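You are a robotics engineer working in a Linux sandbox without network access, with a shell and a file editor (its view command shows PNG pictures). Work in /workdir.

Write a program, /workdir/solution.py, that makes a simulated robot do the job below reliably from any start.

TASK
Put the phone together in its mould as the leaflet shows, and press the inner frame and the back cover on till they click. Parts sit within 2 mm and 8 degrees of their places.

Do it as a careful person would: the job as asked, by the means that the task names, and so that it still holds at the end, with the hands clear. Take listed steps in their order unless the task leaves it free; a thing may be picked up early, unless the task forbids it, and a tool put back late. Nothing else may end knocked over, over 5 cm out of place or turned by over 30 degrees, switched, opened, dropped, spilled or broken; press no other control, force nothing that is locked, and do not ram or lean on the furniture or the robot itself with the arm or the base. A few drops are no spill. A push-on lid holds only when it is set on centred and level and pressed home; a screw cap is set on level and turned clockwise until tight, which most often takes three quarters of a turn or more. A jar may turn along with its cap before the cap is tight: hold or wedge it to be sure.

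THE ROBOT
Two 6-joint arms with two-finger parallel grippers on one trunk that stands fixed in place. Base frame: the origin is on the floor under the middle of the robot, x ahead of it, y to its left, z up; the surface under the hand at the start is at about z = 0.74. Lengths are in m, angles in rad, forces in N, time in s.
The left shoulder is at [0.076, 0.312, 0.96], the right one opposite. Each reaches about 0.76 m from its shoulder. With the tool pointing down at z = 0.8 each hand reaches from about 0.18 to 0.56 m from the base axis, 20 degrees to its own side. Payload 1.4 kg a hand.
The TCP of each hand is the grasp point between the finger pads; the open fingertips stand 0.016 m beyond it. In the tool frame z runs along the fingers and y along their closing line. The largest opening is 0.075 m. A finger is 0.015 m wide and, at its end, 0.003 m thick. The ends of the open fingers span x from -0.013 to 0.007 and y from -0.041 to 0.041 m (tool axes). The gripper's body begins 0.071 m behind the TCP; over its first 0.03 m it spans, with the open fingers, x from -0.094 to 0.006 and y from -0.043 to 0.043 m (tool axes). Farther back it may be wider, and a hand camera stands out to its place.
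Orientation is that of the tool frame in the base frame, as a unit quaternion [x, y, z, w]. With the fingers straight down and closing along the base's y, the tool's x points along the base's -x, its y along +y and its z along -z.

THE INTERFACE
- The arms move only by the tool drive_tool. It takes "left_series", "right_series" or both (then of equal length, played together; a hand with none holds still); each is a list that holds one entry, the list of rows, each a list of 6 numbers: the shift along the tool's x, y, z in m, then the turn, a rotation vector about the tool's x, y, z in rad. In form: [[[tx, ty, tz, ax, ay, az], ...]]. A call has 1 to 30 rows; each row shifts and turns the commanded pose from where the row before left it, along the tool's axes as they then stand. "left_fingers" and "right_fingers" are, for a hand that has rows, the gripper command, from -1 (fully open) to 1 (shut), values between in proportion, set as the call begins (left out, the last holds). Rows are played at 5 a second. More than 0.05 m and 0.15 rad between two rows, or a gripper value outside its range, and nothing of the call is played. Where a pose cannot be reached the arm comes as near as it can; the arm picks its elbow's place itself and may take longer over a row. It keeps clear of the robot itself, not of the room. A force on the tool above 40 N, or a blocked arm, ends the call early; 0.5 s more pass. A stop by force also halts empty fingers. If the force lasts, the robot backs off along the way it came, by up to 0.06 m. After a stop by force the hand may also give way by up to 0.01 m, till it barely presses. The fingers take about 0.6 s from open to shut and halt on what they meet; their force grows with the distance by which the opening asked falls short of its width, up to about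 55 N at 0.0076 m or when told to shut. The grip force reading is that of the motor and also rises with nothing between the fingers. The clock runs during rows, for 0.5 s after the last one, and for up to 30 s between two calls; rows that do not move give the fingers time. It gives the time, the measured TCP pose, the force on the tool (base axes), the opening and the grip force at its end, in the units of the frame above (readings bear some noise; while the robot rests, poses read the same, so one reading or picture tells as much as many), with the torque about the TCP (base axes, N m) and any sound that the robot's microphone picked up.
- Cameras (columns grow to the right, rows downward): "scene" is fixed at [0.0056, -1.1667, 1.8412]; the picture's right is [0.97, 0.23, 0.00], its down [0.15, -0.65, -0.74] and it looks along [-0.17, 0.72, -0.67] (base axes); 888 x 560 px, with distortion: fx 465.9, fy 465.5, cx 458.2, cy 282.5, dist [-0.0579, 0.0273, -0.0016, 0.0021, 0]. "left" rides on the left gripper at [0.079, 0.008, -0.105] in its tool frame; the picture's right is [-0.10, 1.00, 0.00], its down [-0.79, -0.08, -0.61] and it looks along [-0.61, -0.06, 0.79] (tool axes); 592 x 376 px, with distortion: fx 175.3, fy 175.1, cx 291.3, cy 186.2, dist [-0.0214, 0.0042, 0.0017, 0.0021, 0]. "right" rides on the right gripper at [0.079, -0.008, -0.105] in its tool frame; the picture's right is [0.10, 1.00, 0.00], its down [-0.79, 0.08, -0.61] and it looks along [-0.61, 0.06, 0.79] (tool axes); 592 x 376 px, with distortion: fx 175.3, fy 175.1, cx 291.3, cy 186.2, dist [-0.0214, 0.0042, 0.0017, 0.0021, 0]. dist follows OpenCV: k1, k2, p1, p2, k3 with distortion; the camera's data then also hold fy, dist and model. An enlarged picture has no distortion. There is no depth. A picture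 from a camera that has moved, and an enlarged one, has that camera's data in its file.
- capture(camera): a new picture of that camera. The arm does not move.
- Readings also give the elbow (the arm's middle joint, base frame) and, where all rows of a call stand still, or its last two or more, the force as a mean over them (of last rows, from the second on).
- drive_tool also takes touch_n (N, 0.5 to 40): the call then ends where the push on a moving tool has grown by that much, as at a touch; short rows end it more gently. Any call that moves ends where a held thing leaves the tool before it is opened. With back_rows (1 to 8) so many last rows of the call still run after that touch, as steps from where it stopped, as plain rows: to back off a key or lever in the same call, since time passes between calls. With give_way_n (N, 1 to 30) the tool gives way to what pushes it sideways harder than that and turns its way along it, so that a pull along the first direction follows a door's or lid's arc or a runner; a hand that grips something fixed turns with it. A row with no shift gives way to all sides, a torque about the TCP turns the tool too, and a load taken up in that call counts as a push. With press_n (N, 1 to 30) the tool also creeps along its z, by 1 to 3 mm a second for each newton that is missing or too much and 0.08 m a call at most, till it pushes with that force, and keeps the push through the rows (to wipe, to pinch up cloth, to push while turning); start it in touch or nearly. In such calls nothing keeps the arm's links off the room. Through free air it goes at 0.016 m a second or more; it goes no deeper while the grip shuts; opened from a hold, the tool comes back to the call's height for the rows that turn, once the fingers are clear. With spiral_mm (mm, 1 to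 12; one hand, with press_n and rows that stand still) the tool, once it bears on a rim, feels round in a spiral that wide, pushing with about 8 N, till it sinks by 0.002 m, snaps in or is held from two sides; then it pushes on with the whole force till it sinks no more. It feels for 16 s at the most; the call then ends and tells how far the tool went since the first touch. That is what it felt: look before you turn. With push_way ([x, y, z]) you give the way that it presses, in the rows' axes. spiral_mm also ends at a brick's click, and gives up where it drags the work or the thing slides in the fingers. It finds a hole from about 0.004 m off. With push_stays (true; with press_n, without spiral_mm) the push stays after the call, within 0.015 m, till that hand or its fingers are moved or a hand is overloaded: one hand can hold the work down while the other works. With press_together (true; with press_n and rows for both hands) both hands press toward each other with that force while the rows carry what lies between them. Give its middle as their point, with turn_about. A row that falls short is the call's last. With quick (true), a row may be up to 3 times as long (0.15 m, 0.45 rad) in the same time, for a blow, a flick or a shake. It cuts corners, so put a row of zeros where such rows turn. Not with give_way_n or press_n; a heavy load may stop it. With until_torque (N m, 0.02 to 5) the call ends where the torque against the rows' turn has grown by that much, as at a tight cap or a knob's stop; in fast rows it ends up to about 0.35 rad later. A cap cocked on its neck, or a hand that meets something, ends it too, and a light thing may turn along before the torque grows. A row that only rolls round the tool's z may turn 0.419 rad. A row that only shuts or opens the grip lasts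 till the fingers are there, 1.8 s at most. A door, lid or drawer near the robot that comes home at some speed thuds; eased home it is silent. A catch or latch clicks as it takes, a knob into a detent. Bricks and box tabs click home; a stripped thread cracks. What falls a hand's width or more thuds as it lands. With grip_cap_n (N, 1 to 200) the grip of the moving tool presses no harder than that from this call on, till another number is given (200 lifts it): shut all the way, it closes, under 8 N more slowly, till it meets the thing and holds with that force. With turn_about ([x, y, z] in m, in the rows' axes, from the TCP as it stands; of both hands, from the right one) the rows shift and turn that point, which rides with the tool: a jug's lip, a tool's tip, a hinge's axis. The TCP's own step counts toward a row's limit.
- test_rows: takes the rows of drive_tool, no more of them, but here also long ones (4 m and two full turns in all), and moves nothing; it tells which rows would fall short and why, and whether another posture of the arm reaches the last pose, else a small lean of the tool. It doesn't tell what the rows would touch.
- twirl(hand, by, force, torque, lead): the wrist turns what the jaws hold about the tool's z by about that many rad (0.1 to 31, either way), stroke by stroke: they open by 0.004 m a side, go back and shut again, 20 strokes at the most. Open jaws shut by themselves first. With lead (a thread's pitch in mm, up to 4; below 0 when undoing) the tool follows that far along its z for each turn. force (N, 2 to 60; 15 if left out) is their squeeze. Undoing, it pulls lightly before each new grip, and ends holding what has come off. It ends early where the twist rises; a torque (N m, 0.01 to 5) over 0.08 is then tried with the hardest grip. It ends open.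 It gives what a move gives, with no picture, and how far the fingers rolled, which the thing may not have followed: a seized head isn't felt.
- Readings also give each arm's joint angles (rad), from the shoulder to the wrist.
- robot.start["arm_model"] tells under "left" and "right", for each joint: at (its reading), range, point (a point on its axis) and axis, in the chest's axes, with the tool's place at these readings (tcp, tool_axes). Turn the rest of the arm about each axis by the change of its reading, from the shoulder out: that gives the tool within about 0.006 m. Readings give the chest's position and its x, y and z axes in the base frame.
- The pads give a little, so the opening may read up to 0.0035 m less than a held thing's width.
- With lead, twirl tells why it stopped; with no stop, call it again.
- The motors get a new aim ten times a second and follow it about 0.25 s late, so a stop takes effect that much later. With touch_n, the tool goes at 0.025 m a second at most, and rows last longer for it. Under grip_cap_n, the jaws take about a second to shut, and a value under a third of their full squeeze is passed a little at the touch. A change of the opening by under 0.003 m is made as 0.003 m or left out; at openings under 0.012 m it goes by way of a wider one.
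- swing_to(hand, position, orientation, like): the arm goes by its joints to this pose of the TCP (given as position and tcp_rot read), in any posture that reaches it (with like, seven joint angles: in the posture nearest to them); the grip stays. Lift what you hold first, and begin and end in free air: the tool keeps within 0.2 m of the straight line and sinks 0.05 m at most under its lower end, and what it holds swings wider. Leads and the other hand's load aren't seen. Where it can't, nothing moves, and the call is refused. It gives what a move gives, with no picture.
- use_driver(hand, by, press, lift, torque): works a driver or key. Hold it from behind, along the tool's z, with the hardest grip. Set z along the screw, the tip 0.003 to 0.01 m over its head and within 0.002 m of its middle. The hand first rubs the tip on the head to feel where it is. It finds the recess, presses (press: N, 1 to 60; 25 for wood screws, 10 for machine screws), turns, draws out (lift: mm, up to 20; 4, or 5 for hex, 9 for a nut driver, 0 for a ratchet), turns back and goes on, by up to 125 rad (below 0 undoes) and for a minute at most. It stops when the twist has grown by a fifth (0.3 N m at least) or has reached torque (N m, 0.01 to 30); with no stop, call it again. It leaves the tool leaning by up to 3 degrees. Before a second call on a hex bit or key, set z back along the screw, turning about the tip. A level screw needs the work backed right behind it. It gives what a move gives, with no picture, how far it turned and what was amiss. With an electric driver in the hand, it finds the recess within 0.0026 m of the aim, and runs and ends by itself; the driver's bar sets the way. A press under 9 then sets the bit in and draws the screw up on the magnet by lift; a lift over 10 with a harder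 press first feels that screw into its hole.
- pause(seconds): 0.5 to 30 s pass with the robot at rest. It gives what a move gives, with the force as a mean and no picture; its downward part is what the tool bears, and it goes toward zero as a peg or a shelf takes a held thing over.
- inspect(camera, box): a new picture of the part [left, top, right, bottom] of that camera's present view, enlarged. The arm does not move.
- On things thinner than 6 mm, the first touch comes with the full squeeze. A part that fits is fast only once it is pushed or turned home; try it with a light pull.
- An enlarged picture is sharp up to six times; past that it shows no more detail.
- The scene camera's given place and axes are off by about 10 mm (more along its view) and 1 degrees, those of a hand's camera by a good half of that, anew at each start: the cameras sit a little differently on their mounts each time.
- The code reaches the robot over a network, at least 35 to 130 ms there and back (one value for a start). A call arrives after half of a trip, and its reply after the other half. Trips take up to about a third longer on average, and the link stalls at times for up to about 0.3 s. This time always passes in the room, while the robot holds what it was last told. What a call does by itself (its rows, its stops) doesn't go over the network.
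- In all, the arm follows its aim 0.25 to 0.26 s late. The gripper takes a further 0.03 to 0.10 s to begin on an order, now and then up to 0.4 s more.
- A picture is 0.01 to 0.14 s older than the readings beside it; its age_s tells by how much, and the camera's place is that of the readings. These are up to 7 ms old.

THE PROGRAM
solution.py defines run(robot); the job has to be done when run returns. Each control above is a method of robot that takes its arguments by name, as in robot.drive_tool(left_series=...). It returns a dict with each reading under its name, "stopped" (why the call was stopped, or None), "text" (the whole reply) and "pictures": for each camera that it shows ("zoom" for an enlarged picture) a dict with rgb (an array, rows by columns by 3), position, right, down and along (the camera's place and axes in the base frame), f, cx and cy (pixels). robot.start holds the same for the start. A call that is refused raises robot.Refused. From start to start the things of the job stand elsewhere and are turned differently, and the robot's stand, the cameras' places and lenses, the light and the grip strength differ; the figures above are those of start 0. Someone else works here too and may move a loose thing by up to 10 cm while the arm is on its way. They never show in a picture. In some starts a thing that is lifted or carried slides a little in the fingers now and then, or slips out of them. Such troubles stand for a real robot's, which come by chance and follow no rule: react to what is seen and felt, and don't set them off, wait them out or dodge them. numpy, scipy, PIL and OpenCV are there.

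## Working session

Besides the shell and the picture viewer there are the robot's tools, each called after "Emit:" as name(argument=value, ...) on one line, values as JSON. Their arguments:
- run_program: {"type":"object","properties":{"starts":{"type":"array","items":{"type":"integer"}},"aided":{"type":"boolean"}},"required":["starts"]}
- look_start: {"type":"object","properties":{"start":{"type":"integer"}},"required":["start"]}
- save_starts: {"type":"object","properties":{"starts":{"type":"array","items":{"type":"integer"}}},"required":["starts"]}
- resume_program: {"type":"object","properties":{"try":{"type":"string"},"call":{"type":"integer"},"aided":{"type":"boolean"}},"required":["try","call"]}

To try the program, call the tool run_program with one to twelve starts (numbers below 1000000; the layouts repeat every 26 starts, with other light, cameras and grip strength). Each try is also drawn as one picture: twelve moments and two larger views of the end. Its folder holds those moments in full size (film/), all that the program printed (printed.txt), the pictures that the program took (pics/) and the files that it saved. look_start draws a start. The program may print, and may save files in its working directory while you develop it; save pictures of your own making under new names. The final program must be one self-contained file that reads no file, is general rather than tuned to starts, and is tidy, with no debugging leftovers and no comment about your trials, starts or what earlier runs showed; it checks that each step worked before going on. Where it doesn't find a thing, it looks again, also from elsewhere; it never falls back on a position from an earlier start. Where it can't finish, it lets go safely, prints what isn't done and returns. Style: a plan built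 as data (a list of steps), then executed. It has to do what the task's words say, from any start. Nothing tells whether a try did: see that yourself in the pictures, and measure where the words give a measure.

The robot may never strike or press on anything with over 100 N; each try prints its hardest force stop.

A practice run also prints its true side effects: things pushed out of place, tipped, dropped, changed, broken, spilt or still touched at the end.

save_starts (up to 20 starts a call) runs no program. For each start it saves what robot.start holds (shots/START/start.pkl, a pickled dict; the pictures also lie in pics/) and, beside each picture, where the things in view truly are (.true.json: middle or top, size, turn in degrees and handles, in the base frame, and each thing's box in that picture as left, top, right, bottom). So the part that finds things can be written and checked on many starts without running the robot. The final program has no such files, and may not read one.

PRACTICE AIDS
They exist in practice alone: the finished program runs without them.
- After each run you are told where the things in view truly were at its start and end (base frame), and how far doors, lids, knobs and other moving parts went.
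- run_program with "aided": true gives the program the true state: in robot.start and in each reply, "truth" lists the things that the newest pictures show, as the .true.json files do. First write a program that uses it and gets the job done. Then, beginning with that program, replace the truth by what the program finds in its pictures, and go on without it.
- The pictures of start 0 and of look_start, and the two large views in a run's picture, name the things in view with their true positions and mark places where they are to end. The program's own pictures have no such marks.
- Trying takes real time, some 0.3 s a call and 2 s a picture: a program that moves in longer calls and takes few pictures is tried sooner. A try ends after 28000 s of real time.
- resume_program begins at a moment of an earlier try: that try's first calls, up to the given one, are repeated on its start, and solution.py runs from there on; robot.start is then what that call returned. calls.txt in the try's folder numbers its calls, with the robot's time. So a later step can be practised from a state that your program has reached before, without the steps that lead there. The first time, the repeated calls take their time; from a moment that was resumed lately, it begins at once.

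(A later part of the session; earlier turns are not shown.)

```bash
cd /workdir; ls; wc -l src/*.py; cat src/60_job.py
```

```text
dev
exp
pics
runs
shots
solution.py
src
src_049
src_066
src_v1
start0
   73 src/00_head.py
  360 src/10_edges.py
  202 src/20_models.py
  144 src/30_kin.py
  212 src/40_arm.py
  392 src/50_bench.py
  405 src/60_job.py
  365 src/90_dev.py
 2153 total


# ---------------------------------------------------------------- handling the parts

@dataclass
class Grip:
    """In a part's frame: spot, level between the fingertips with y across the jaws, and the tool's pose there."""
    spot: np.ndarray
    tool: np.ndarray
    width: float
    depth: float
    cost: float
    arm: Arm = None


def leaning(pitch, roll=0.0, width=0.0):
    """A tool pose over the origin that leans forward and aside, with the higher fingertip level with it."""
    return (pose((8 * np.sin(pitch), 0, FRONT * np.sin(pitch) - width / 2 * abs(np.sin(roll))), (roll, 0, 0))
            @ pose(turn=(0, -pitch, 0)) @ pose((0, 0, TIP)) @ DOWN)


def lean_cost(degrees):
    return 0.06 * degrees + 0.004 * degrees ** 2


def grips(part):
    """All ways of taking a part, each with how awkward it is."""
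    for (rank, (x, y, *size, low, top)), quarter in itertools.product(enumerate(part.holds), range(4)):
        length, width = size[quarter % 2], size[1 - quarter % 2]
        if width > WIDEST - 4.5 or rank and quarter % 2 == 0:
            continue
        for pitch, roll in itertools.product(range(0, 37, 3), (0, -2, 2, -4, 4) if width > 50 else (0,)):
            lean = leaning(pitch * DEG, roll * DEG, width)
            for share in np.arange(-4, 6 if 20 < length < 30 and pitch < 15 else 5) / 10:
                spot = flat(x, y, low, quarter * np.pi / 2) @ pose((share * length, 0, 0))
                cost = lean_cost(pitch) + 0.5 * abs(roll) + 6 * abs(share) + (width > 69) + 4 * rank
                yield Grip(spot, spot @ lean, width, top - low, cost)


class Hands(Bench):
    """Carries out the steps. Each goes on from wherever an earlier attempt at it has left things."""
    SPARE = 4.0    # the least by which the fingers open wider than a part that they go for

    # -- choosing a grip

    def lying(self, part):
        """The pose of a loose part, without a tilt that is too slight to be sure of."""
        T = self.poses[part]
        return levelled(T, T[2, 3]) if lies_flat(part, T) else T

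    def lift_at_part(self, part, grip, spare, solids):
        points = finger_points(grip.width, min(grip.width + spare, WIDEST))
        return lift_over(carry(self.lying(part) @ grip.tool, points), solids, 0.5, 0.35)

    def lift_at(self, T, tool, width, spare, solids):
        """How far above a pose the fingers can open round a part. tool: their pose in the part's frame."""
        points = finger_points(width, min(width + spare, WIDEST))
        return lift_over(carry(T @ tool, points), solids, 0.6, 0.3)

    def choose_grip(self, part, goal):
        """The least awkward way to take a part and bring it to a pose."""
        options, solids = [], self.obstacles(part)
        for grip in grips(part):
            lift = self.lift_at_part(part, grip, self.SPARE, solids)
            if grip.depth - lift > 0.7:
                grip.spot, grip.tool = raised(grip.spot, lift), raised(grip.tool, lift)
                grip.cost += 4 * lift + max(self.lift_at(goal, grip.tool, grip.width, 2.5, solids), part.hover)
                options.append(grip)
        best = Grip(None, None, 0, 0, np.inf)
        for grip, arm in itertools.product(sorted(options, key=lambda grip: grip.cost), self.arms):
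            cost = grip.cost + 0.3 * (arm is not self.active)
            for T, weight, bend in ((self.lying(part), 0.6, 1.15 if part.small else 0.85), (goal, 1, 0.85)):
                if cost + 2 < best.cost:
                    cost += weight * arm.strain(raised(T @ grip.tool, 12), bend)
                else:
                    cost = np.inf
            if cost < best.cost:
                best = replace(grip, cost=cost, arm=arm)
        if not best.arm:
            self.loose.remove(part)
            raise Trouble(f"there is no way to take the {part.name}")
        return best

    # -- taking and putting

    def home_in(self, aim, points, tolerance, look, openings=()):
        """Hops till a look bears out that points lie within tolerance of where they belong. aim() gives the pose that
        is wanted for their frame, and how that frame rides with the tool. Of two openings, the wide one is for
        the hops and the narrow one for the end; it is set here because moving the fingers may jolt the arm."""
        arm = self.active

        def miss():
            goal, riding = aim()
            return (np.abs(carry(inv(goal) @ arm.tool @ riding, points) - points) / tolerance).max()

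        def wanted(height):
            goal, riding = aim()
            return raised(goal, height) @ inv(riding)
        arm.go(wanted(8), step=7)
        arm.take_aim()
        arm.hop(wanted(4))
        look()
        for count in range(48):
            arm.hop(wanted(0))
            limit = 1 + count / 70
            if miss() < limit or count % 10 == 9:
                look()
                if miss() > 1.25 * limit:
                    continue
                if openings:
                    arm.fingers(min(openings))
                if miss() < 1.5 * limit:
                    return
                arm.fingers(max(openings))
        raise Trouble("the hand did not come to rest where it should")

    def pick(self, part, goal):
        grip, solids = self.choose_grip(part, goal), self.obstacles(part)
        arm, tips = self.use(grip.arm), inv(grip.tool) @ grip.spot
        self.travel(self.at_transit(self.lying(part) @ grip.tool))
        spare = next((s for s in (20, 14, 10, 7) if self.lift_at_part(part, grip, s + 3, solids) < 0.1), self.SPARE)
        openings = np.minimum(grip.width + np.array([spare, self.SPARE if part.small else spare]), WIDEST).tolist()
        arm.fingers(max(openings))
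        self.look(target=part, reach=5)
        self.home_in(lambda: (self.lying(part) @ grip.spot, tips), area(-3, 3, -grip.width / 2, grip.width / 2, 0, 2),
                     (1.1 + grip.width / 50, 0.8 + grip.width / 100, 0.5), lambda: self.look(target=part), openings)
        T, before = self.lying(part), arm.tip
        self.loose.remove(part)
        self.stands.setdefault(part, T)
        arm.grip((6, 25) if max(part.size) > 50 else (6,))
        if abs(arm.opening + 1 - grip.width) > 1.5:
            raise Trouble(f"the fingers did not shut on the {part.name}")
        self.suppose_gripped(part, T, grip, arm.tip - before)
        sight = self.look(target=part)
        too_high = (inv(self.poses[part] @ grip.spot) @ arm.tool @ tips)[2, 3]
        if not part.small and not -2.2 < too_high < grip.depth - 1:
            raise Trouble(f"the fingers have a poor hold on the {part.name}")
        self.held, self.taken_at, self.grip, self.in_hand = part, T, grip, inv(arm.tool) @ self.poses[part]
        self.held_view = self.view_of_held(sight).T

    def suppose_gripped(self, part, T, grip, move):
        """Where a part is once the jaws have shut. They centre it and may flick it up and tilt it, but they hardly
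        shift it along their pads. It may or may not have gone along with a move that the hand made meanwhile."""
        span = min(part.size[:2])
        rise, tilt = min(8 / span, 0.7), min(1 / span, 0.08) if lies_flat(part, T) else 0.08
        axes = np.kron(np.eye(2), grip.spot[:3, :3])
        doubt = axes @ covariance([0.25, 1, 1.7 * rise, tilt, tilt, 0.03 if part.symmetry else 0]) @ axes.T
        along, middle = np.r_[move @ T[:3, :3] / 2, 0, 0, 0], np.eye(6)
        middle[0, 4], middle[1, 3] = -part.size[2] / 2, part.size[2] / 2
        self.belief.put(part, pose(move / 2 + (0, 0, rise)) @ T, middle @ doubt @ middle.T + np.outer(along, along))

    def view_of_held(self, sight):
        """How the held part seems to have slid and turned about the fingertips."""
        tips = pose((0, 0, TIP))
        model, T = self.held.marks.moved(inv(tips) @ self.in_hand), self.active.tool @ tips
        found = sight.seek(model, T, [1.2, 0.05, 1.2, 0.002, 0.03, 0.002], 0.8)
        return replace(found, T=inv(T) @ found.T)

    def see_held(self):
        """Takes bearings, and keeps track of the part in the fingers."""
        tips = pose((0, 0, TIP))
        sight = self.look(carry(self.active.tool @ self.in_hand, self.held.box(4)))
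        found = self.view_of_held(sight)
        if found.share < 0.45 or not self.holding():
            raise Trouble(f"the {self.held.name} has slipped")
        change = found.T @ inv(self.held_view)
        doubt = 2 * found.doubt + covariance([0.1, 0.1, 0.1, 0.005, 0.005, 0.005])
        if twist(change) @ np.linalg.solve(doubt, twist(change)) > 16:
            self.in_hand = tips @ change @ inv(tips) @ self.in_hand
            self.held_view = self.view_of_held(sight).T

    def holding(self):
        return abs(self.active.opening + 1 - self.grip.width) < 2

    def righted(self):
        """The held part's pose in the tool's frame. A small one counts as untilted, as it rights itself when let go."""
        tilt = twist(self.grip.tool @ self.in_hand)[3:] * (1, 1, 0)
        return self.in_hand @ about(np.eye(4), (0, 0, self.held.size[2] / 2), -tilt.clip(-0.15, 0.15) * self.held.small)

    def set_down(self, target, hover, tolerance):
        """Lets the held part go as low over the pose target() as the fingers allow, but no lower than hover."""
        part, width = self.held, self.grip.width
        self.travel(self.at_transit(target() @ inv(self.righted())))
        self.see_held()

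        def lift(spare=2.5):
            return max(self.lift_at(target(), inv(self.righted()), width, spare, self.obstacles(part)), hover)
        self.home_in(lambda: (raised(target(), lift() + 0.3), self.righted()), part.box()[:4], tolerance, self.see_held)
        self.let_go(next((spare for spare in (8, 5) if lift(spare + 2) <= lift()), 2))

    def place(self, part):
        self.set_down(lambda: self.seat(part), part.hover, (0.8, 0.8, 1.3) if part.proud else (0.45, 0.45, 1.0))
        self.fitted.add(part)

    def let_go(self, spare):
        self.poses[self.held], self.held = self.active.tool @ self.in_hand, None
        self.active.fingers(min(np.ceil(self.grip.width + spare), WIDEST))

    def put_down(self, T):
        self.set_down(lambda: T, 0.7, (1, 1, 1.2))
        self.rise(self.active, TRANSIT)

    # -- seeing parts home

    def offset(self, part):
        """Measures a part in the mould: its pose relative to its seat."""
        self.suppose(part, raised(self.seat(part), part.proud), 1, 1,
                     min(2 / min(part.size[:2]), 0.15), min(1 / max(part.size), 0.06))
        T = self.examine(part, 3)
        return inv(self.seat(part)) @ T

    def bear_on(self, part, point, opening, forces, least_pitch):
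        """Sets the fingertips on a point in the frame of a part's seat, and pushes with forces given in that frame."""
        options, guides = [], placed(GUIDES, self.mould)
        for arm, quarter, pitch in itertools.product(self.arms, range(0, 4, 2 if opening else 1), range(least_pitch, 34, 3)):
            tool = flat(*point, quarter * np.pi / 2) @ pose((FRONT - 8 * np.sin(pitch * DEG), 0, 0)) @ leaning(pitch * DEG)
            T = self.seat(part) @ tool
            cost = lean_cost(pitch) + arm.strain(raised(T, 12)) + 0.3 * (arm is not self.active)
            options.append((cost + 5 * lift_over(carry(T, finger_points(opening, opening)), guides, 0.8, 0.5), arm, tool))
        _, arm, tool = min(options, key=lambda option: option[0])
        self.use(arm)
        self.travel(self.at_transit(self.seat(part) @ tool))
        arm.fingers(opening)
        self.look()
        touch = inv(tool) @ pose(point)
        self.home_in(lambda: (self.seat(part) @ pose(np.add(point, (0, 0, 1.5))), touch),
                     area(0, 0, -opening / 2, opening / 2, 0, 2), (1, 0.8, 1.5), self.look)
        arm.go(raised(self.seat(part) @ tool, -1), step=1.5, free=False)
        arm.push(carry(self.seat(part), point), np.array(forces) @ self.mould[:3, :3].T)
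        self.rise(arm, TRANSIT)

    def coax(self, part, offset):
        """With the shut fingers on its top, slides a part that rests on something toward its seat."""
        way = unit(part.shy - offset[:2, 3])
        self.bear_on(part, carry(offset, part.top), 0, [(0, 0, -5), (*(4.5 * way), -6), (0, 0, -7), (0, 0, 1)], 9)

    def secure(self, part):
        """Makes sure that a part that was let go over its place lies in it."""
        for attempt in range(3):
            offset, corners = self.offset(part), part.box()[:4]
            moved = carry(offset, corners) - corners - (0, 0, part.proud)
            aside, above = np.abs(moved[:, :2]).max(), moved[:, 2].max()
            limits = np.array((1.5, 0.7 + 0.25 * self.setbacks) if part.proud else (1.1, 1.1)) * (1 + 0.12 * attempt)
            if ((aside, above) < limits).all():
                return
            if aside > 5 or attempt == 2:
                break
            self.coax(part, offset)
        self.fitted.remove(part)
        self.loose.add(part)
        raise (Setback if part is FRAME else Trouble)(f"the {part.name} does not lie in its place")

    def latched(self, lid):
        return sum(arm.clicks for arm in self.arms) > LIDS.index(lid)

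    # -- the steps

    def do(self, step):
        if not self.stocked and not self.held:
            self.take_stock()
        self.find_mould()
        step.action(self, *step.arguments)

    def lay(self, part):
        if part not in self.known_parts() and part is not self.held:
            self.find(part)
            if np.abs(carry(inv(self.seat(part)) @ self.poses[part], part.box()) - part.box()).max() < 4:
                self.loose.remove(part)
                self.fitted.add(part)
        if part in self.loose:
            self.pick(part, self.seat(part))
        if part is self.held:
            self.place(part)
        self.secure(part)

    def check(self, *parts):
        """Looks once more at parts that lie in the mould, and sees to those that no longer seem to be in place."""
        points = np.concatenate([carry(self.seat(part), part.box(3)) for part in parts])
        self.travel(self.viewpoint(self.use(self.nearest_arm(points.mean(0))), points.mean(0), 45))
        self.active.fingers(WIDEST)
        sight = self.look(points)
        for part in parts:
            found = sight.seek(part.marks, self.seat(part), [0.8, 0.8, 0.05, 0.005, 0.005, 0.02 if part.symmetry else 1e-4], 0.8)
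            if part not in self.fitted or found.share < 0.55 or np.abs((found.T - self.seat(part))[:2, 3]).max() > 1.2:
                self.lay(part)

    def nudge(self, part, way):
        """Slides a part within the play of its pocket."""
        way = unit(np.array(way))
        for attempt in range(3):
            offset = self.offset(part)
            if offset[:2, 3] @ way > 0.4 - 0.15 * attempt:
                return
            self.bear_on(part, carry(offset, part.top), 0, [(0, 0, -4), (*(4.5 * way), -5), (*(2 * way), 5)], 9)
        self.secure(part)

    def press(self, lid, opening):
        """Presses the frame or the cover on in its middle, with the fingers so far apart."""
        for attempt in range(3):
            if attempt or lid not in self.fitted:
                self.lay(lid)
            self.bear_on(lid, (0, 0, lid.size[2] + lid.proud), opening, [(0, 0, -force) for force in (16, 24, 30, 34, 0)], 0)
            if self.latched(lid):
                return
            if lid is COVER and not self.latched(FRAME):
                break
        raise Setback(f"the {lid.name} does not hold")

    def take_off(self, lid):
        """Takes the frame or the cover out of the mould, if it lies there."""
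        for part in self.fitted.intersection(LIDS):
            if not self.latched(part):
                self.suppose(part, raised(self.seat(part), part.proud), 1, 0.5, 0.01, 0.01)
                self.fitted.remove(part)
                self.loose.add(part)
        if lid not in self.loose and lid is not self.held:
            self.find(lid)
        if lid in self.loose and self.over_mould(self.poses[lid][:3, 3]):
            self.pick(lid, self.stands[lid])
        if lid is self.held:
            self.put_down(self.stands[lid])
            self.find(lid)

    def finish(self):
        self.park()
        if not self.latched(COVER):
            raise Setback("the phone has come open again")

    def recover(self, attempt):
        """Gets the active hand clear after trouble. It keeps a part that is still in its grip, but not for long."""
        arm = self.active
        if not arm or not arm.sighted:
            return
        if self.held and not self.holding():
            self.let_go(self.SPARE)
        if not self.held and arm.tip[2] < TRANSIT - 3 and arm.opening > 3:
            arm.fingers(min(arm.opening + 4, WIDEST))
        self.rise(arm, TRANSIT)
        if self.held and attempt % 3 == 2:
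            self.put_down(self.taken_at)


# ---------------------------------------------------------------- the job

@dataclass
class Step:
    text: str
    action: object
    arguments: tuple = ()
    unless: Part = FRAME    # the step is left out once this has latched


FILLING = [Step(f"lay the {part.name} in", Hands.lay, (part,)) for part in INNER_PARTS]
CLOSING = [
    Step("check the parts at the camera end", Hands.check, tuple(part for part in INNER_PARTS if part.place[0] > 0)),
    Step("check the other parts", Hands.check, tuple(part for part in INNER_PARTS if part.place[0] < 0)),
    Step("nudge the loudspeaker clear of the frame's corner", Hands.nudge, (LOUDSPEAKER, (1, 1))),
    Step("lay the inner frame on", Hands.lay, (FRAME,)),
    Step("press the inner frame on", Hands.press, (FRAME, 63.5)),
    Step("lay the back cover on", Hands.lay, (COVER,), COVER),
    Step("press the back cover on", Hands.press, (COVER, 0), COVER),
    Step("take the hands away", Hands.finish, (), None),
]
REOPENING = [Step(f"take the {lid.name} off again", Hands.take_off, (lid,), lid) for lid in (COVER, FRAME)]
ATTEMPTS, SETBACKS = 9, 4


def trouble_with(robot, action, *arguments):
    """Does something, and returns what went wrong with it, if anything."""
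    try:
        action(*arguments)
    except (Trouble, robot.Refused, ValueError) as trouble:
        print("Trouble:", trouble)
        return trouble
    return None


def execute(robot, hands, plan):
    """Works through a plan, and returns the steps that could not be done."""
    attempt = 0
    while plan and attempt < ATTEMPTS:
        step = plan[0]
        needed = not (step.unless and hands.latched(step.unless))
        trouble = trouble_with(robot, hands.do, step) if needed else None
        if trouble is None:
            plan, attempt = plan[1:], 0
        elif isinstance(trouble, Setback) and hands.setbacks < SETBACKS:
            plan, attempt = REOPENING + CLOSING, 0
            hands.setbacks += 1
        else:
            trouble_with(robot, hands.recover, attempt)
            attempt += 1
    return plan


def run(robot):
    hands = Hands(robot)
    for arm in hands.arms:
        hands.active = arm
        trouble_with(robot, hands.park)
    left = execute(robot, hands, FILLING + CLOSING)
    if hands.held and trouble_with(robot, hands.put_down, hands.taken_at) and hands.held:
        trouble_with(robot, hands.let_go, 8)
    trouble_with(robot, hands.park)
    print("Not done: " + "; ".join(step.text for step in left) if left else "The phone is put together.")
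```

```bash
cd /workdir; cat src/00_head.py src/40_arm.py; cat src/90_dev.py; cat exp/rel.txt; cat dev/build.py
```

```text
"""Puts the phone together in its mould, in the order of the leaflet.

The arms' readings are too coarse for pockets with 0.3 mm of play, so every pose that matters is
measured by fitting edge models of the mould, the parts and the fingers to hand camera pictures.
Lengths are in mm and angles in rad. The work frame has x along the mat and z up; its origin is
over the mat's middle, level with the top of the mould's plate.
"""
import functools
import itertools
from dataclasses import dataclass, replace

import cv2
import numpy as np
from scipy.ndimage import gaussian_filter1d
from scipy.spatial import ConvexHull
from scipy.spatial.transform import Rotation

DEG = np.pi / 180
DICE = np.random.default_rng(0)


# ---------------------------------------------------------------- poses as 4 x 4 matrices

def pose(shift=(0, 0, 0), turn=(0, 0, 0)):
    T = np.eye(4)
    T[:3, :3] = cv2.Rodrigues(np.array(turn, float))[0]
    T[:3, 3] = shift
    return T


def flat(x, y, z, yaw=0.0):
    return pose((x, y, z), (0, 0, yaw))


def from_axes(axes, origin):
    u, _, vt = np.linalg.svd(np.array(axes, float).T)
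    T = np.eye(4)
    T[:3, :3], T[:3, 3] = u @ vt, origin
    return T


def inv(T):
    S = np.eye(4)
    S[:3, :3] = T[:3, :3].T
    S[:3, 3] = -T[:3, :3].T @ T[:3, 3]
    return S


def carry(T, points):
    return np.asarray(points, float) @ T[:3, :3].T + T[:3, 3]


def twist(T):
    """The shift and the rotation vector of a pose."""
    return np.r_[T[:3, 3], Rotation.from_matrix(T[:3, :3]).as_rotvec()]


def yaw_of(T):
    return np.arctan2(T[1, 0], T[0, 0])


def wrap(angle, period=2 * np.pi):
    return (angle + period / 2) % period - period / 2


def unit(v):
    return v / np.maximum(np.linalg.norm(v, axis=-1, keepdims=True), 1e-9)


def about(T, point, turn):
    """The pose T, turned by a rotation vector about a point."""
    return pose(point) @ pose(turn=turn) @ pose(-np.asarray(point, float)) @ T


# ---------------------------------------------------------------- one arm with its camera

class Trouble(Exception):
    """A step has not gone as it should; the text tells how."""


class Setback(Trouble):
    """The inner frame or the back cover has to come off again."""


class Arm:
    """Moves by joint angles. A joint sticks till its aim leads it by its slack, and comes to rest a little by chance."""
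    STIFFNESS = np.array([80, 80, 80, 10, 10, 10]) * 1000.0    # N mm / rad
    SLACK = np.array([0.33, 1.0, 0.44, 0.56, 0.56, 0.38]) * DEG
    ROW = np.array([1000, 1000, 1000, 1, 1, 1])

    def __init__(self, robot, side, work):
        self.robot, self.side = robot, side
        self.chain = Chain(robot.start, side)
        self.errors = Errors(self.chain, work)
        self.mount, self.lens = camera_mount(side), robot.start["pictures"][side]
        self.clicks, self.calibrated, self.sighted = 0, False, False
        self.read(robot.start)
        self.take_aim()

    # -- readings

    def read(self, reply):
        """Takes the joint angles that agree best with the rounded readings of the angles and the pose."""
        angles = np.array(reply[self.side + "_joint angles"])[Chain.JOINTS]
        T, slopes = self.chain.with_slopes(angles)
        turn = Rotation.from_quat(reply[self.side + "_tcp_rot"]) * Rotation.from_matrix(T[:3, :3].T)
        miss = np.r_[1000 * np.array(reply[self.side + "_position"]) - T[:3, 3], turn.as_rotvec(), np.zeros(6)]
        noise = np.repeat([0.1, 0.0007, 0.0006], [3, 3, 6])
        self.q = angles + np.linalg.lstsq(np.r_[slopes, np.eye(6)] / noise[:, None], miss / noise, rcond=None)[0]
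        self.opening = 1000 * reply[self.side + "_grip_width"]
        self.listen(reply)

    def listen(self, reply):
        """Counts the catches that have snapped in, less those that have popped out."""
        heard = str(reply.get("heard"))
        self.clicks += heard.count("snap") - heard.count("pop")

    @property
    def tool(self):
        return self.errors.tool(self.q)

    @property
    def tip(self):
        return carry(self.tool, (0, 0, TIP))

    def room(self, T):
        return self.chain.room(self.errors.posture(T))

    def strain(self, T, bend=0.85):
        """How awkward a pose is: the straighter the elbow, the less sure is the hand. It should bend by so much."""
        q = self.errors.posture(T)
        room = self.chain.room(q)
        return np.inf if room < 0.03 else 3 / (q[2] - 0.2) + 50 * max(bend - q[2], 0) + 10 * max(0.15 - room, 0)

    def within_reach(self, T):
        """The pose T, leaning outward about the fingertips as far as it takes to be in reach."""
        tip = carry(T, (0, 0, TIP))
        out = tip - carry(inv(self.errors.frame()), self.chain.points[0])
        axis = unit(np.cross(out, (0, 0, 1)))
        leaning = (about(T, tip, axis * tilt) for tilt in np.arange(0, 40, 1.5) * DEG)
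        return next((S for S in leaning if self.room(S) > 0), T)

    # -- moving

    def take_aim(self):
        """Sets the commanded pose afresh, to where the arm is; rows only add to it."""
        self.command = T = self.chain.forward(self.q)
        self.bias, self.bias_doubt = np.zeros(6), 2.0
        self.read(self.robot.swing_to(hand=self.side, position=(T[:3, 3] / 1000).tolist(),
                                      orientation=Rotation.from_matrix(T[:3, :3]).as_quat().tolist(),
                                      like=np.insert(self.q, 2, 0).tolist()))

    def play(self, rows, **options):
        for first in range(0, len(rows), 30):
            reply = self.robot.drive_tool(**{self.side + "_series": [rows[first:first + 30]]}, **options)
            self.read(reply)
            if reply["stopped"]:
                self.take_aim()
                raise Trouble(f"the {self.side} arm was stopped: {reply['stopped']}")

    def drive(self, aims):
        """Plays aims for the joints. The rows are rounded as the robot rounds them, so that they add up exactly."""
        rows = []
        for aim in aims:
            target = self.chain.forward(aim)
            whole = twist(inv(self.command) @ target)
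            for left in range(int(max(np.linalg.norm(whole[:3]) / 45, np.linalg.norm(whole[3:]) / 0.14)) + 1, 0, -1):
                row = (twist(inv(self.command) @ target) / left / self.ROW).round(4)
                self.command = self.command @ pose(*(row * self.ROW).reshape(2, 3))
                rows.append(row.tolist())
        self.play(rows)

    def follow(self, postures, free=True):
        """Leads the joints through postures and leaves their aims in the middle of their slack.
        A move that ends in free air also tells what bias the aims need."""
        here, lead, aims = self.q, np.zeros(6), []
        for q in postures:
            last, lead = lead, np.where(np.abs(q - here) > 1e-5, np.sign(q - here) * self.SLACK, lead)
            aims += [here + lead] * bool((last != lead).any() and np.abs(q - here).max() < 2 * DEG) + [q + lead]
            here = q
        self.bias_doubt += 0.02 + 2 * np.abs(here - self.q).max()
        self.drive(np.array(aims + [here + lead, here]) + self.bias)
        if free and np.abs(here - self.q).max() > 3 * DEG:
            self.take_aim()
        elif free:
            self.bias_doubt /= 1 + self.bias_doubt
            self.bias = np.clip(self.bias + self.bias_doubt * (here - self.q), -1.5 * DEG, 1.5 * DEG)

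    def posture(self, T):
        q = self.errors.posture(T)
        if self.chain.room(q) < -0.1:
            raise Trouble(f"the {self.side} arm cannot reach {T[:3, 3].round()}")
        return q

    def path(self, start, goal, step, arch=0.0):
        """Postures from one to another, with the tool's height changing evenly, but for an arch over the way."""
        ends = [self.chain.forward(q) for q in (start, goal)]
        change = twist(inv(ends[0]) @ ends[1])
        count = int(max(np.linalg.norm(change[:3]) / step, np.abs(goal - start).max() / 0.11)) + 1
        postures, arch = [], min(arch * np.linalg.norm(change[:3]), 20)
        for share in np.arange(1, count) / count:
            q = start + share * (goal - start)
            T = self.chain.forward(q)
            T[2, 3] = ends[0][2, 3] + share * (ends[1][2, 3] - ends[0][2, 3]) + arch * np.sqrt(np.sin(np.pi * share))
            level = self.chain.solve(T, q)
            postures.append(q if level is None else level)
        return postures + [goal]

    def go(self, *poses, step=25.0, arch=0.0, free=True):
        """Moves the tool through poses in the work frame."""
        postures = [self.q]
        for T in poses:
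            postures += self.path(postures[-1], self.posture(T), step, arch)
        last = postures[-1] - postures[-2]
        ease = [postures[-1] - share * last for share in (0.4, 0.12)] if step > 8 else []
        self.follow(postures[1:-1] + ease + postures[-1:], free)

    def hop(self, T):
        """Comes down on a pose from 8 mm above it, with every joint sliding, always the same way."""
        goal, way = self.posture(T), np.array([0, 0, -0.7, 0, 0.6, 0.5]) * DEG
        slopes = self.chain.with_slopes(goal)[1][:3]
        way[[0, 1, 3]] = np.linalg.solve(slopes[:, [0, 1, 3]], (0, 0, 8) - slopes @ way)
        self.follow([(self.q + goal + way) / 2] + [goal + share * way for share in (1, 1, 0.75, 0.5, 0.25, 0)])

    def push(self, point, forces):
        """From a touch, bears on a point with one force (work frame) after the other. A click skips to the last force."""
        start, clicks, frame = self.q, self.clicks, self.errors.frame()
        T, slopes = self.chain.with_slopes(start + self.errors.offsets(start, self.errors.x))
        lever, last = carry(frame, point) - T[:3, 3], start
        for index, force in enumerate(np.array(forces) @ frame[:3, :3].T, 1):
            if self.clicks == clicks or index == len(forces):
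                aim = start + slopes.T @ np.r_[force, np.cross(lever, force)] / self.STIFFNESS
                self.drive(np.r_[np.linspace(last, aim, 5)[1:], [aim, aim]] + self.bias)
                last = aim

    def fingers(self, opening):
        """Sets the opening; one just short of the widest is avoided, as the fingers make no small steps. The cap on
        the grip stays while they open, so that a part gets no last hard squeeze."""
        opening = WIDEST if opening > WIDEST - 3.5 else opening
        if abs(opening - self.opening) > 0.5:
            cap = {"grip_cap_n": 200} if opening < self.opening else {}
            self.play([[0] * 6], **{self.side + "_fingers": 1 - 2 * opening / WIDEST}, **cap)

    def grip(self, forces):
        """Shuts the fingers with one force after the other."""
        for force in forces:
            self.play([[0] * 6], **{self.side + "_fingers": 1}, grip_cap_n=force)

    # -- looking

    def picture(self, points, margin=4):
        """An enlarged picture of points in the camera's frame, as far as they are in view."""
        height, width = self.lens["rgb"].shape[:2]
        size = np.array([width, height])
        uv = (self.lens["cx"], self.lens["cy"]) + self.lens["f"] * points[:, :2] / points[:, 2:].clip(1)
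        low, high = (uv.min(0) - margin).clip(0, size), (uv.max(0) + margin).clip(0, size)
        half = size / 2 * np.clip(((high - low) / size).max(), 1 / 6, 1)
        middle = ((low + high) / 2).clip(half, size - half)
        box = np.rint(np.r_[middle - half, middle + half]).astype(int).tolist()
        reply = self.robot.inspect(camera=self.side, box=box)
        self.listen(reply)
        return Picture(reply["pictures"]["zoom"])

    def in_view(self, points):
        """Which points in the camera's frame the picture shows."""
        height, width = self.lens["rgb"].shape[:2]
        return (np.abs(points[:, :2]) * self.lens["f"] < points[:, 2:] * (width / 2, height / 2)).all(1)

    @property
    def solids(self):
        return placed(hand_solids(self.opening), inv(self.mount))

    def calibrate(self):
        """Finds how the camera sits from where it sees the fingers."""
        found = Fit(inv(camera_mount(self.side)), doubt=covariance([5, 5, 5, 0.008, 0.008, 0.008]))
        for opening in (WIDEST, 36):
            self.fingers(opening)
            model, prior = finger_edges(self.opening), found
            sight = Sight([self.picture(carry(prior.T, model.corners[:, 0]), 20 if opening > 50 else 4)], np.eye(4), [])
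            found = sight.seek(model, prior.T, prior.doubt, 1.5)
            if found.share < 0.6:
                return False
        self.mount = inv(found.T)
        return True




import pickle, time, traceback, copy, base64, zlib
np.set_printoptions(precision=2, suppress=True, linewidth=220)
D6 = np.array([1, 1, 1, 1 / DEG, 1 / DEG, 1 / DEG])
LOG, LOOKS, CALLS, FITS, BENCH, PENDING = [], [], [0], [None], [None], []


def show(w):
    if isinstance(w, (float, np.floating)):
        return "%.2f" % w
    if isinstance(w, np.ndarray) and w.shape == (6,):
        return "[" + " ".join("%.2f" % v for v in w * D6) + "]"
    if isinstance(w, (list, tuple)):
        return "(" + " ".join(show(v) for v in w) + ")"
    if isinstance(w, Part):
        return w.name
    return str(w)


def note(*words):
    LOG.append(" ".join(show(w) for w in words))
    with open("log.txt", "a") as f:
        f.write(LOG[-1] + "\n")


def around(cls, name):
    def deco(f):
        if hasattr(cls, name):
            inner = getattr(cls, name)
            setattr(cls, name, functools.wraps(inner)(lambda self, *a, **k: f(lambda: inner(self, *a, **k), self, *a, **k)))
    return deco


@around(Sight, "fit")
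def _(call, self, model, *a, **k):
    found = call()
    FITS[0] = (model, found, self.T.copy())
    return found


@around(Sight, "seek")
def _(call, self, model, *a, **k):
    found = call()
    FITS[0] = (model, found, self.T.copy())
    return found


@around(Bench, "__init__")
def _(call, self, robot):
    BENCH[0] = self
    call()


@around(Bench, "sight")
def _(call, self, *a):
    sight, arm = call(), self.active
    LOOKS.append(dict(T=sight.T.copy(), solids=sight.solids, pictures=[
        dict(f=p.f, cx=p.centre[0], cy=p.centre[1], png=cv2.imencode(".jpg", p.rgb.astype(np.uint8), [cv2.IMWRITE_JPEG_QUALITY, 96, cv2.IMWRITE_JPEG_SAMPLING_FACTOR, cv2.IMWRITE_JPEG_SAMPLING_FACTOR_444])[1]) for p in sight.pictures],
        mount=arm.mount, side=arm.side, opening=arm.opening, q=arm.q, held=self.held and self.held.name, in_hand=self.in_hand,
        fits=[], fitted=[p.name for p in self.fitted], loose={p.name: self.poses[p] for p in self.loose}, call=CALLS[0]))
    return sight


def keep_fit(name, ok=True):
    if FITS[0] and LOOKS:
        model, found, eye = FITS[0]
        LOOKS[-1]["fits"].append(dict(name=name, ok=ok, model={k: v.astype(np.float32) if v.dtype == float else v for k, v in vars(model).items()} if name not in ("mat", "mould") else None,
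                                      found=vars(found), eye=eye))


@around(Bench, "observe")
def _(call, self, sight, thing, model, *a, **k):
    FITS[0] = None
    ok = call()
    if FITS[0]:
        f = FITS[0][1]
        target = isinstance(thing, Part) and len(a) == 4
        if target or not isinstance(thing, Part):
            keep_fit(show(thing), ok)
            name = show(thing)[:3]
            if thing == "mat":
                name = "rul" if (model.cues == STROKE).all() else "mat" if (model.cues == COOL).all() else "all"
            elif thing == "mould" and not (model.cues == WARM).any():
                name = "cha"
            PENDING.append("%s%s %.2f/%d" % ("" if ok else "!", name, f.share, f.count) + (" " + show(twist(self.poses[thing] if ok else f.T)) if target else ""))
        else:
            PENDING.append("+" if ok else "-")
    return ok


@around(Bench, "look")
def _(call, self, *a, **k):
    arm = self.active
    before, mould = arm.tip, self.poses.get("mould")
    PENDING.clear()
    try:
        return call()
    finally:
        moved = np.linalg.norm((self.mould - mould)[:2, 3]) if mould is not None else 0
        if LOOKS:
            LOOKS[-1].update(tool=arm.tool, mould=self.poses.get("mould"))
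        note(f"  L{len(LOOKS) - 1}{arm.side[0]} t{NOW[0]:.0f} c{CALLS[0]} tip", arm.tip.round(1), "d", (arm.tip - before).round(1), " ".join(PENDING).replace("+ ", "+").replace("- ", "-"), "MOULD MOVED %.1f" % moved if moved > .4 else "")


@around(Bench, "acquire")
def _(call, self, arm):
    call()
    note("acquire", arm.side, twist(inv(camera_mount(arm.side)) @ arm.mount), twist(arm.errors.frame()), "c", CALLS[0])


@around(Bench, "spot_mould")
def _(call, self, *a):
    call()
    note("MOULD", self.mould_known, twist(self.mould) if self.mould_known else "")


@around(Bench, "candidates")
def _(call, self, part, *a):
    found = call()
    note("cand", part, [(f.share, *f.T[:3, 3], yaw_of(f.T) / DEG) for f in found[:3]])
    return found


@around(Hands, "choose_grip")
def _(call, self, part, goal):
    t = time.process_time()
    grip = call()
    lean = twist(inv(grip.spot) @ grip.tool @ DOWN) * D6
    elbows = [grip.arm.errors.posture(T @ grip.tool)[2] for T in (self.lying(part), goal)]
    note("PICK", part, grip.arm.side, "spot", twist(grip.spot), "roll/pitch", lean[3:5].round(0), "elbows", elbows, "cost", grip.cost, "cpu", time.process_time() - t, "c", CALLS[0])
    self.dev_grip = (part, grip)
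    return grip


@around(Arm, "fingers")
def _(call, self, opening):
    call()
    if abs(self.opening - opening) > 1:
        note("  FINGERS", opening, "got", self.opening, "c", CALLS[0])


@around(Arm, "grip")
def _(call, self, forces):
    b = BENCH[0]
    part, grip = b.dev_grip
    miss = twist(inv(b.lying(part) @ grip.spot) @ self.tool @ inv(grip.tool) @ grip.spot)
    before = self.tip
    call()
    note("  CLOSED at", miss, "opening", self.opening, "of", grip.width, "kick", (self.tip - before).round(1))


@around(Hands, "let_go")
def _(call, self, spare):
    note("  RELEASE", self.held, twist(inv(self.seat(self.held)) @ self.active.tool @ self.righted()), "spare", spare, "c", CALLS[0])
    before = self.active.tip
    call()
    LOG[-1] += ""
    note("     kick", (self.active.tip - before).round(1))


HOPS = []


@around(Arm, "hop")
def _(call, self, T):
    call()
    tips = pose((0, 0, TIP))
    HOPS.append((CALLS[0], self.side, self.q, self.posture(T), self.bias, (self.tool @ tips - T @ tips)[:3, 3]))


@around(Hands, "home_in")
def _(call, self, *a):
    n = len(HOPS)
    try:
        call()
    finally:
        e = np.array([h[-1] for h in HOPS[n:]]).reshape(-1, 3)
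        note("  HOPS", len(e), "first", e[:1].round(1).ravel(), "rms", np.sqrt((e[1:] ** 2).mean(0)).round(1) if len(e) > 1 else "", "bias", str((self.active.bias / DEG).round(1)))


@around(Arm, "push")
def _(call, self, *a):
    c = CALLS[0]
    call()
    note("  PUSH clicks", self.clicks, "calls", CALLS[0] - c, "tip", self.tip.round(1))


@around(Arm, "take_aim")
def _(call, self):
    note("  AIM", self.side, "c", CALLS[0])
    call()


@around(Hands, "view_of_held")
def _(call, self, sight):
    f = call()
    keep_fit("held")
    note("     held %.2f/%d" % (f.share, f.count), self.active.opening, twist(f.T), "to seat", twist(inv(self.seat(self.held)) @ self.active.tool @ self.in_hand))
    return f


@around(Hands, "see_held")
def _(call, self):
    before = self.in_hand
    call()
    if self.in_hand is not before:
        note("  SLID", twist(inv(before) @ self.in_hand))


@around(Hands, "pick")
def _(call, self, part, goal):
    call()
    grip = self.grip
    note("  IN HAND", twist(inv(grip.spot) @ inv(self.in_hand) @ inv(grip.tool) @ grip.spot))


@around(Hands, "offset")
def _(call, self, part):
    T = call()
    sd = np.sqrt(np.diag(self.belief.P[self.belief.slots[part], self.belief.slots[part]]))
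    note("  OFFSET", part, twist(T), "sd z", sd[2], "c", CALLS[0])
    return T


@around(Hands, "coax")
def _(call, self, part, offset):
    note("  COAX", part)
    call()


@around(Hands, "lay")
def _(call, self, part):
    save_state(self, part.name)
    return call()


@around(Hands, "press")
def _(call, self, part, opening):
    save_state(self, "press " + part.name)
    return call()


@around(Hands, "check")
def _(call, self, *parts):
    save_state(self, "check")
    CHECKING[0] = True
    try:
        return call()
    finally:
        CHECKING[0] = False


CHECKING = [False]


@around(Sight, "seek")
def _(call, self, model, T, *a, **k):
    found = call()
    part = next((p for p in PARTS if p.marks is model), None)
    if CHECKING[0] and part:
        note("     check", part, "%.2f/%d" % (found.share, found.count), twist(inv(T) @ found.T))
    return found


@around(Hands, "nudge")
def _(call, self, part, way):
    save_state(self, "nudge")
    return call()


@around(Hands, "take_off")
def _(call, self, part):
    save_state(self, "take off " + part.name)
    return call()


for step in FILLING + CLOSING + REOPENING:
    step.action = getattr(Hands, step.action.__name__)
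NOW = [0]


def trouble_init(self, text):
    Exception.__init__(self, text)
    note("TROUBLE", text, "c", CALLS[0])


Trouble.__init__ = trouble_init


class Counting:
    def __init__(self, robot):
        self.robot, self.start, self.Refused = robot, robot.start, robot.Refused

    def __getattr__(self, name):
        def call(**arguments):
            CALLS[0] += 1
            reply = getattr(self.robot, name)(**arguments)
            NOW[0] = reply.get("time_s", NOW[0])
            if reply.get("heard"):
                note("  HEARD", reply["heard"], "c", CALLS[0])
            return reply
        return call


def all_parts():
    return {p.name: p for p in INNER_PARTS + [FRAME, COVER]}


class Saver(pickle.Pickler):
    def persistent_id(self, x):
        if isinstance(x, Counting):
            return "robot"
        if isinstance(x, Part):
            return "part:" + x.name
        if isinstance(x, type) and globals().get(x.__name__) is x and x.__module__ == Part.__module__:
            return "class:" + x.__name__


def save_state(bench, tag=""):
    for arm in bench.arms:
        arm.lens = dict(arm.lens, rgb=np.zeros(arm.lens["rgb"].shape[:2] + (0,), np.uint8))
    with open(f"state_{CALLS[0]}.pkl", "wb") as f:
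        Saver(f, 2).dump(bench)
    note("STATE", tag, CALLS[0])


def load_state(robot, data, calls):
    import io

    class Loader(pickle.Unpickler):
        def persistent_load(self, x):
            return robot if x == "robot" else all_parts()[x[5:]] if x.startswith("part:") else globals()[x[6:]]
    CALLS[0] = calls
    BENCH[0] = Loader(io.BytesIO(zlib.decompress(base64.b64decode(data)))).load()
    b = BENCH[0]
    if not hasattr(b, "setbacks"):
        b.setbacks = 0
        b.stands = {p: flat(-(s[0, 3] - s[1, 3]) / 2 * s[0, 0] - (s[2, 3] - s[3, 3]) / 2 * s[2, 0], -(s[0, 3] - s[1, 3]) / 2 * s[0, 1] - (s[2, 3] - s[3, 3]) / 2 * s[2, 1], PEDESTAL, np.arctan2(s[0, 1], s[0, 0])) for p, s in b.stands.items()}
    if not hasattr(b, "stocked"):
        b.stocked = True
        b.mats.insert(0, next(a.errors.frame() for a in b.arms if a.sighted))
        for a in b.arms:
            a.calibrated = a.sighted
    return b


STATE, plain_run, EXPERIMENT = None, run, None


def run(robot):
    robot = Counting(robot)
    try:
        if STATE:
            EXPERIMENT(load_state(robot, *STATE))
        else:
            plain_run(robot)
    except Exception:
        note(traceback.format_exc())
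    finally:
        note("END calls", CALLS[0], "cpu", time.process_time())
        pickle.dump(LOOKS, open("looks.pkl", "wb"))
        pickle.dump(HOPS, open("hops.pkl", "wb"))
        print("\n".join(l[-200:] for l in LOG if l.startswith("Traceback")))
import numpy as np, cv2
def run(robot):
    def say(tag, r):
        print(tag, r["time_s"], r["left_position"], r["left_grip_width"], r["left_gripper_force"], r["left_force"], r.get("heard"), r.get("stopped"))
    def truth():
        r = robot.inspect(camera="left", box=[217, 100, 365, 194])
        print([(t["centre"], t["yaw"], t["tilt"]) for t in r["truth"] if "charging" in t["name"]])
    def f(w, rows=[[0] * 6], **k):
        say(f"open {w} {k}", robot.drive_tool(left_series=[rows], left_fingers=1 - 2 * w / 75, **k))
    VARIANT
    truth()
"""build.py [exp.py] [run call] : builds solution.py for development"""
import sys,glob,base64,zlib
a=sys.argv[1:]
s=''.join(open(f).read() for f in sorted(glob.glob('/workdir/src/*.py')))
if a and a[0].endswith('.py'): s+='\n\n'+open(a.pop(0)).read()
if a:
    d=open(glob.glob(f'/workdir/runs/{a[0]}*/state_{a[1]}.pkl')[0],'rb').read()
    s+=f'\nSTATE = ({base64.b64encode(zlib.compress(d))!r}, {a[1]})\n'
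open('/workdir/solution.py','w').write(s)
compile(s,'solution.py','exec')
print(len(s))
```

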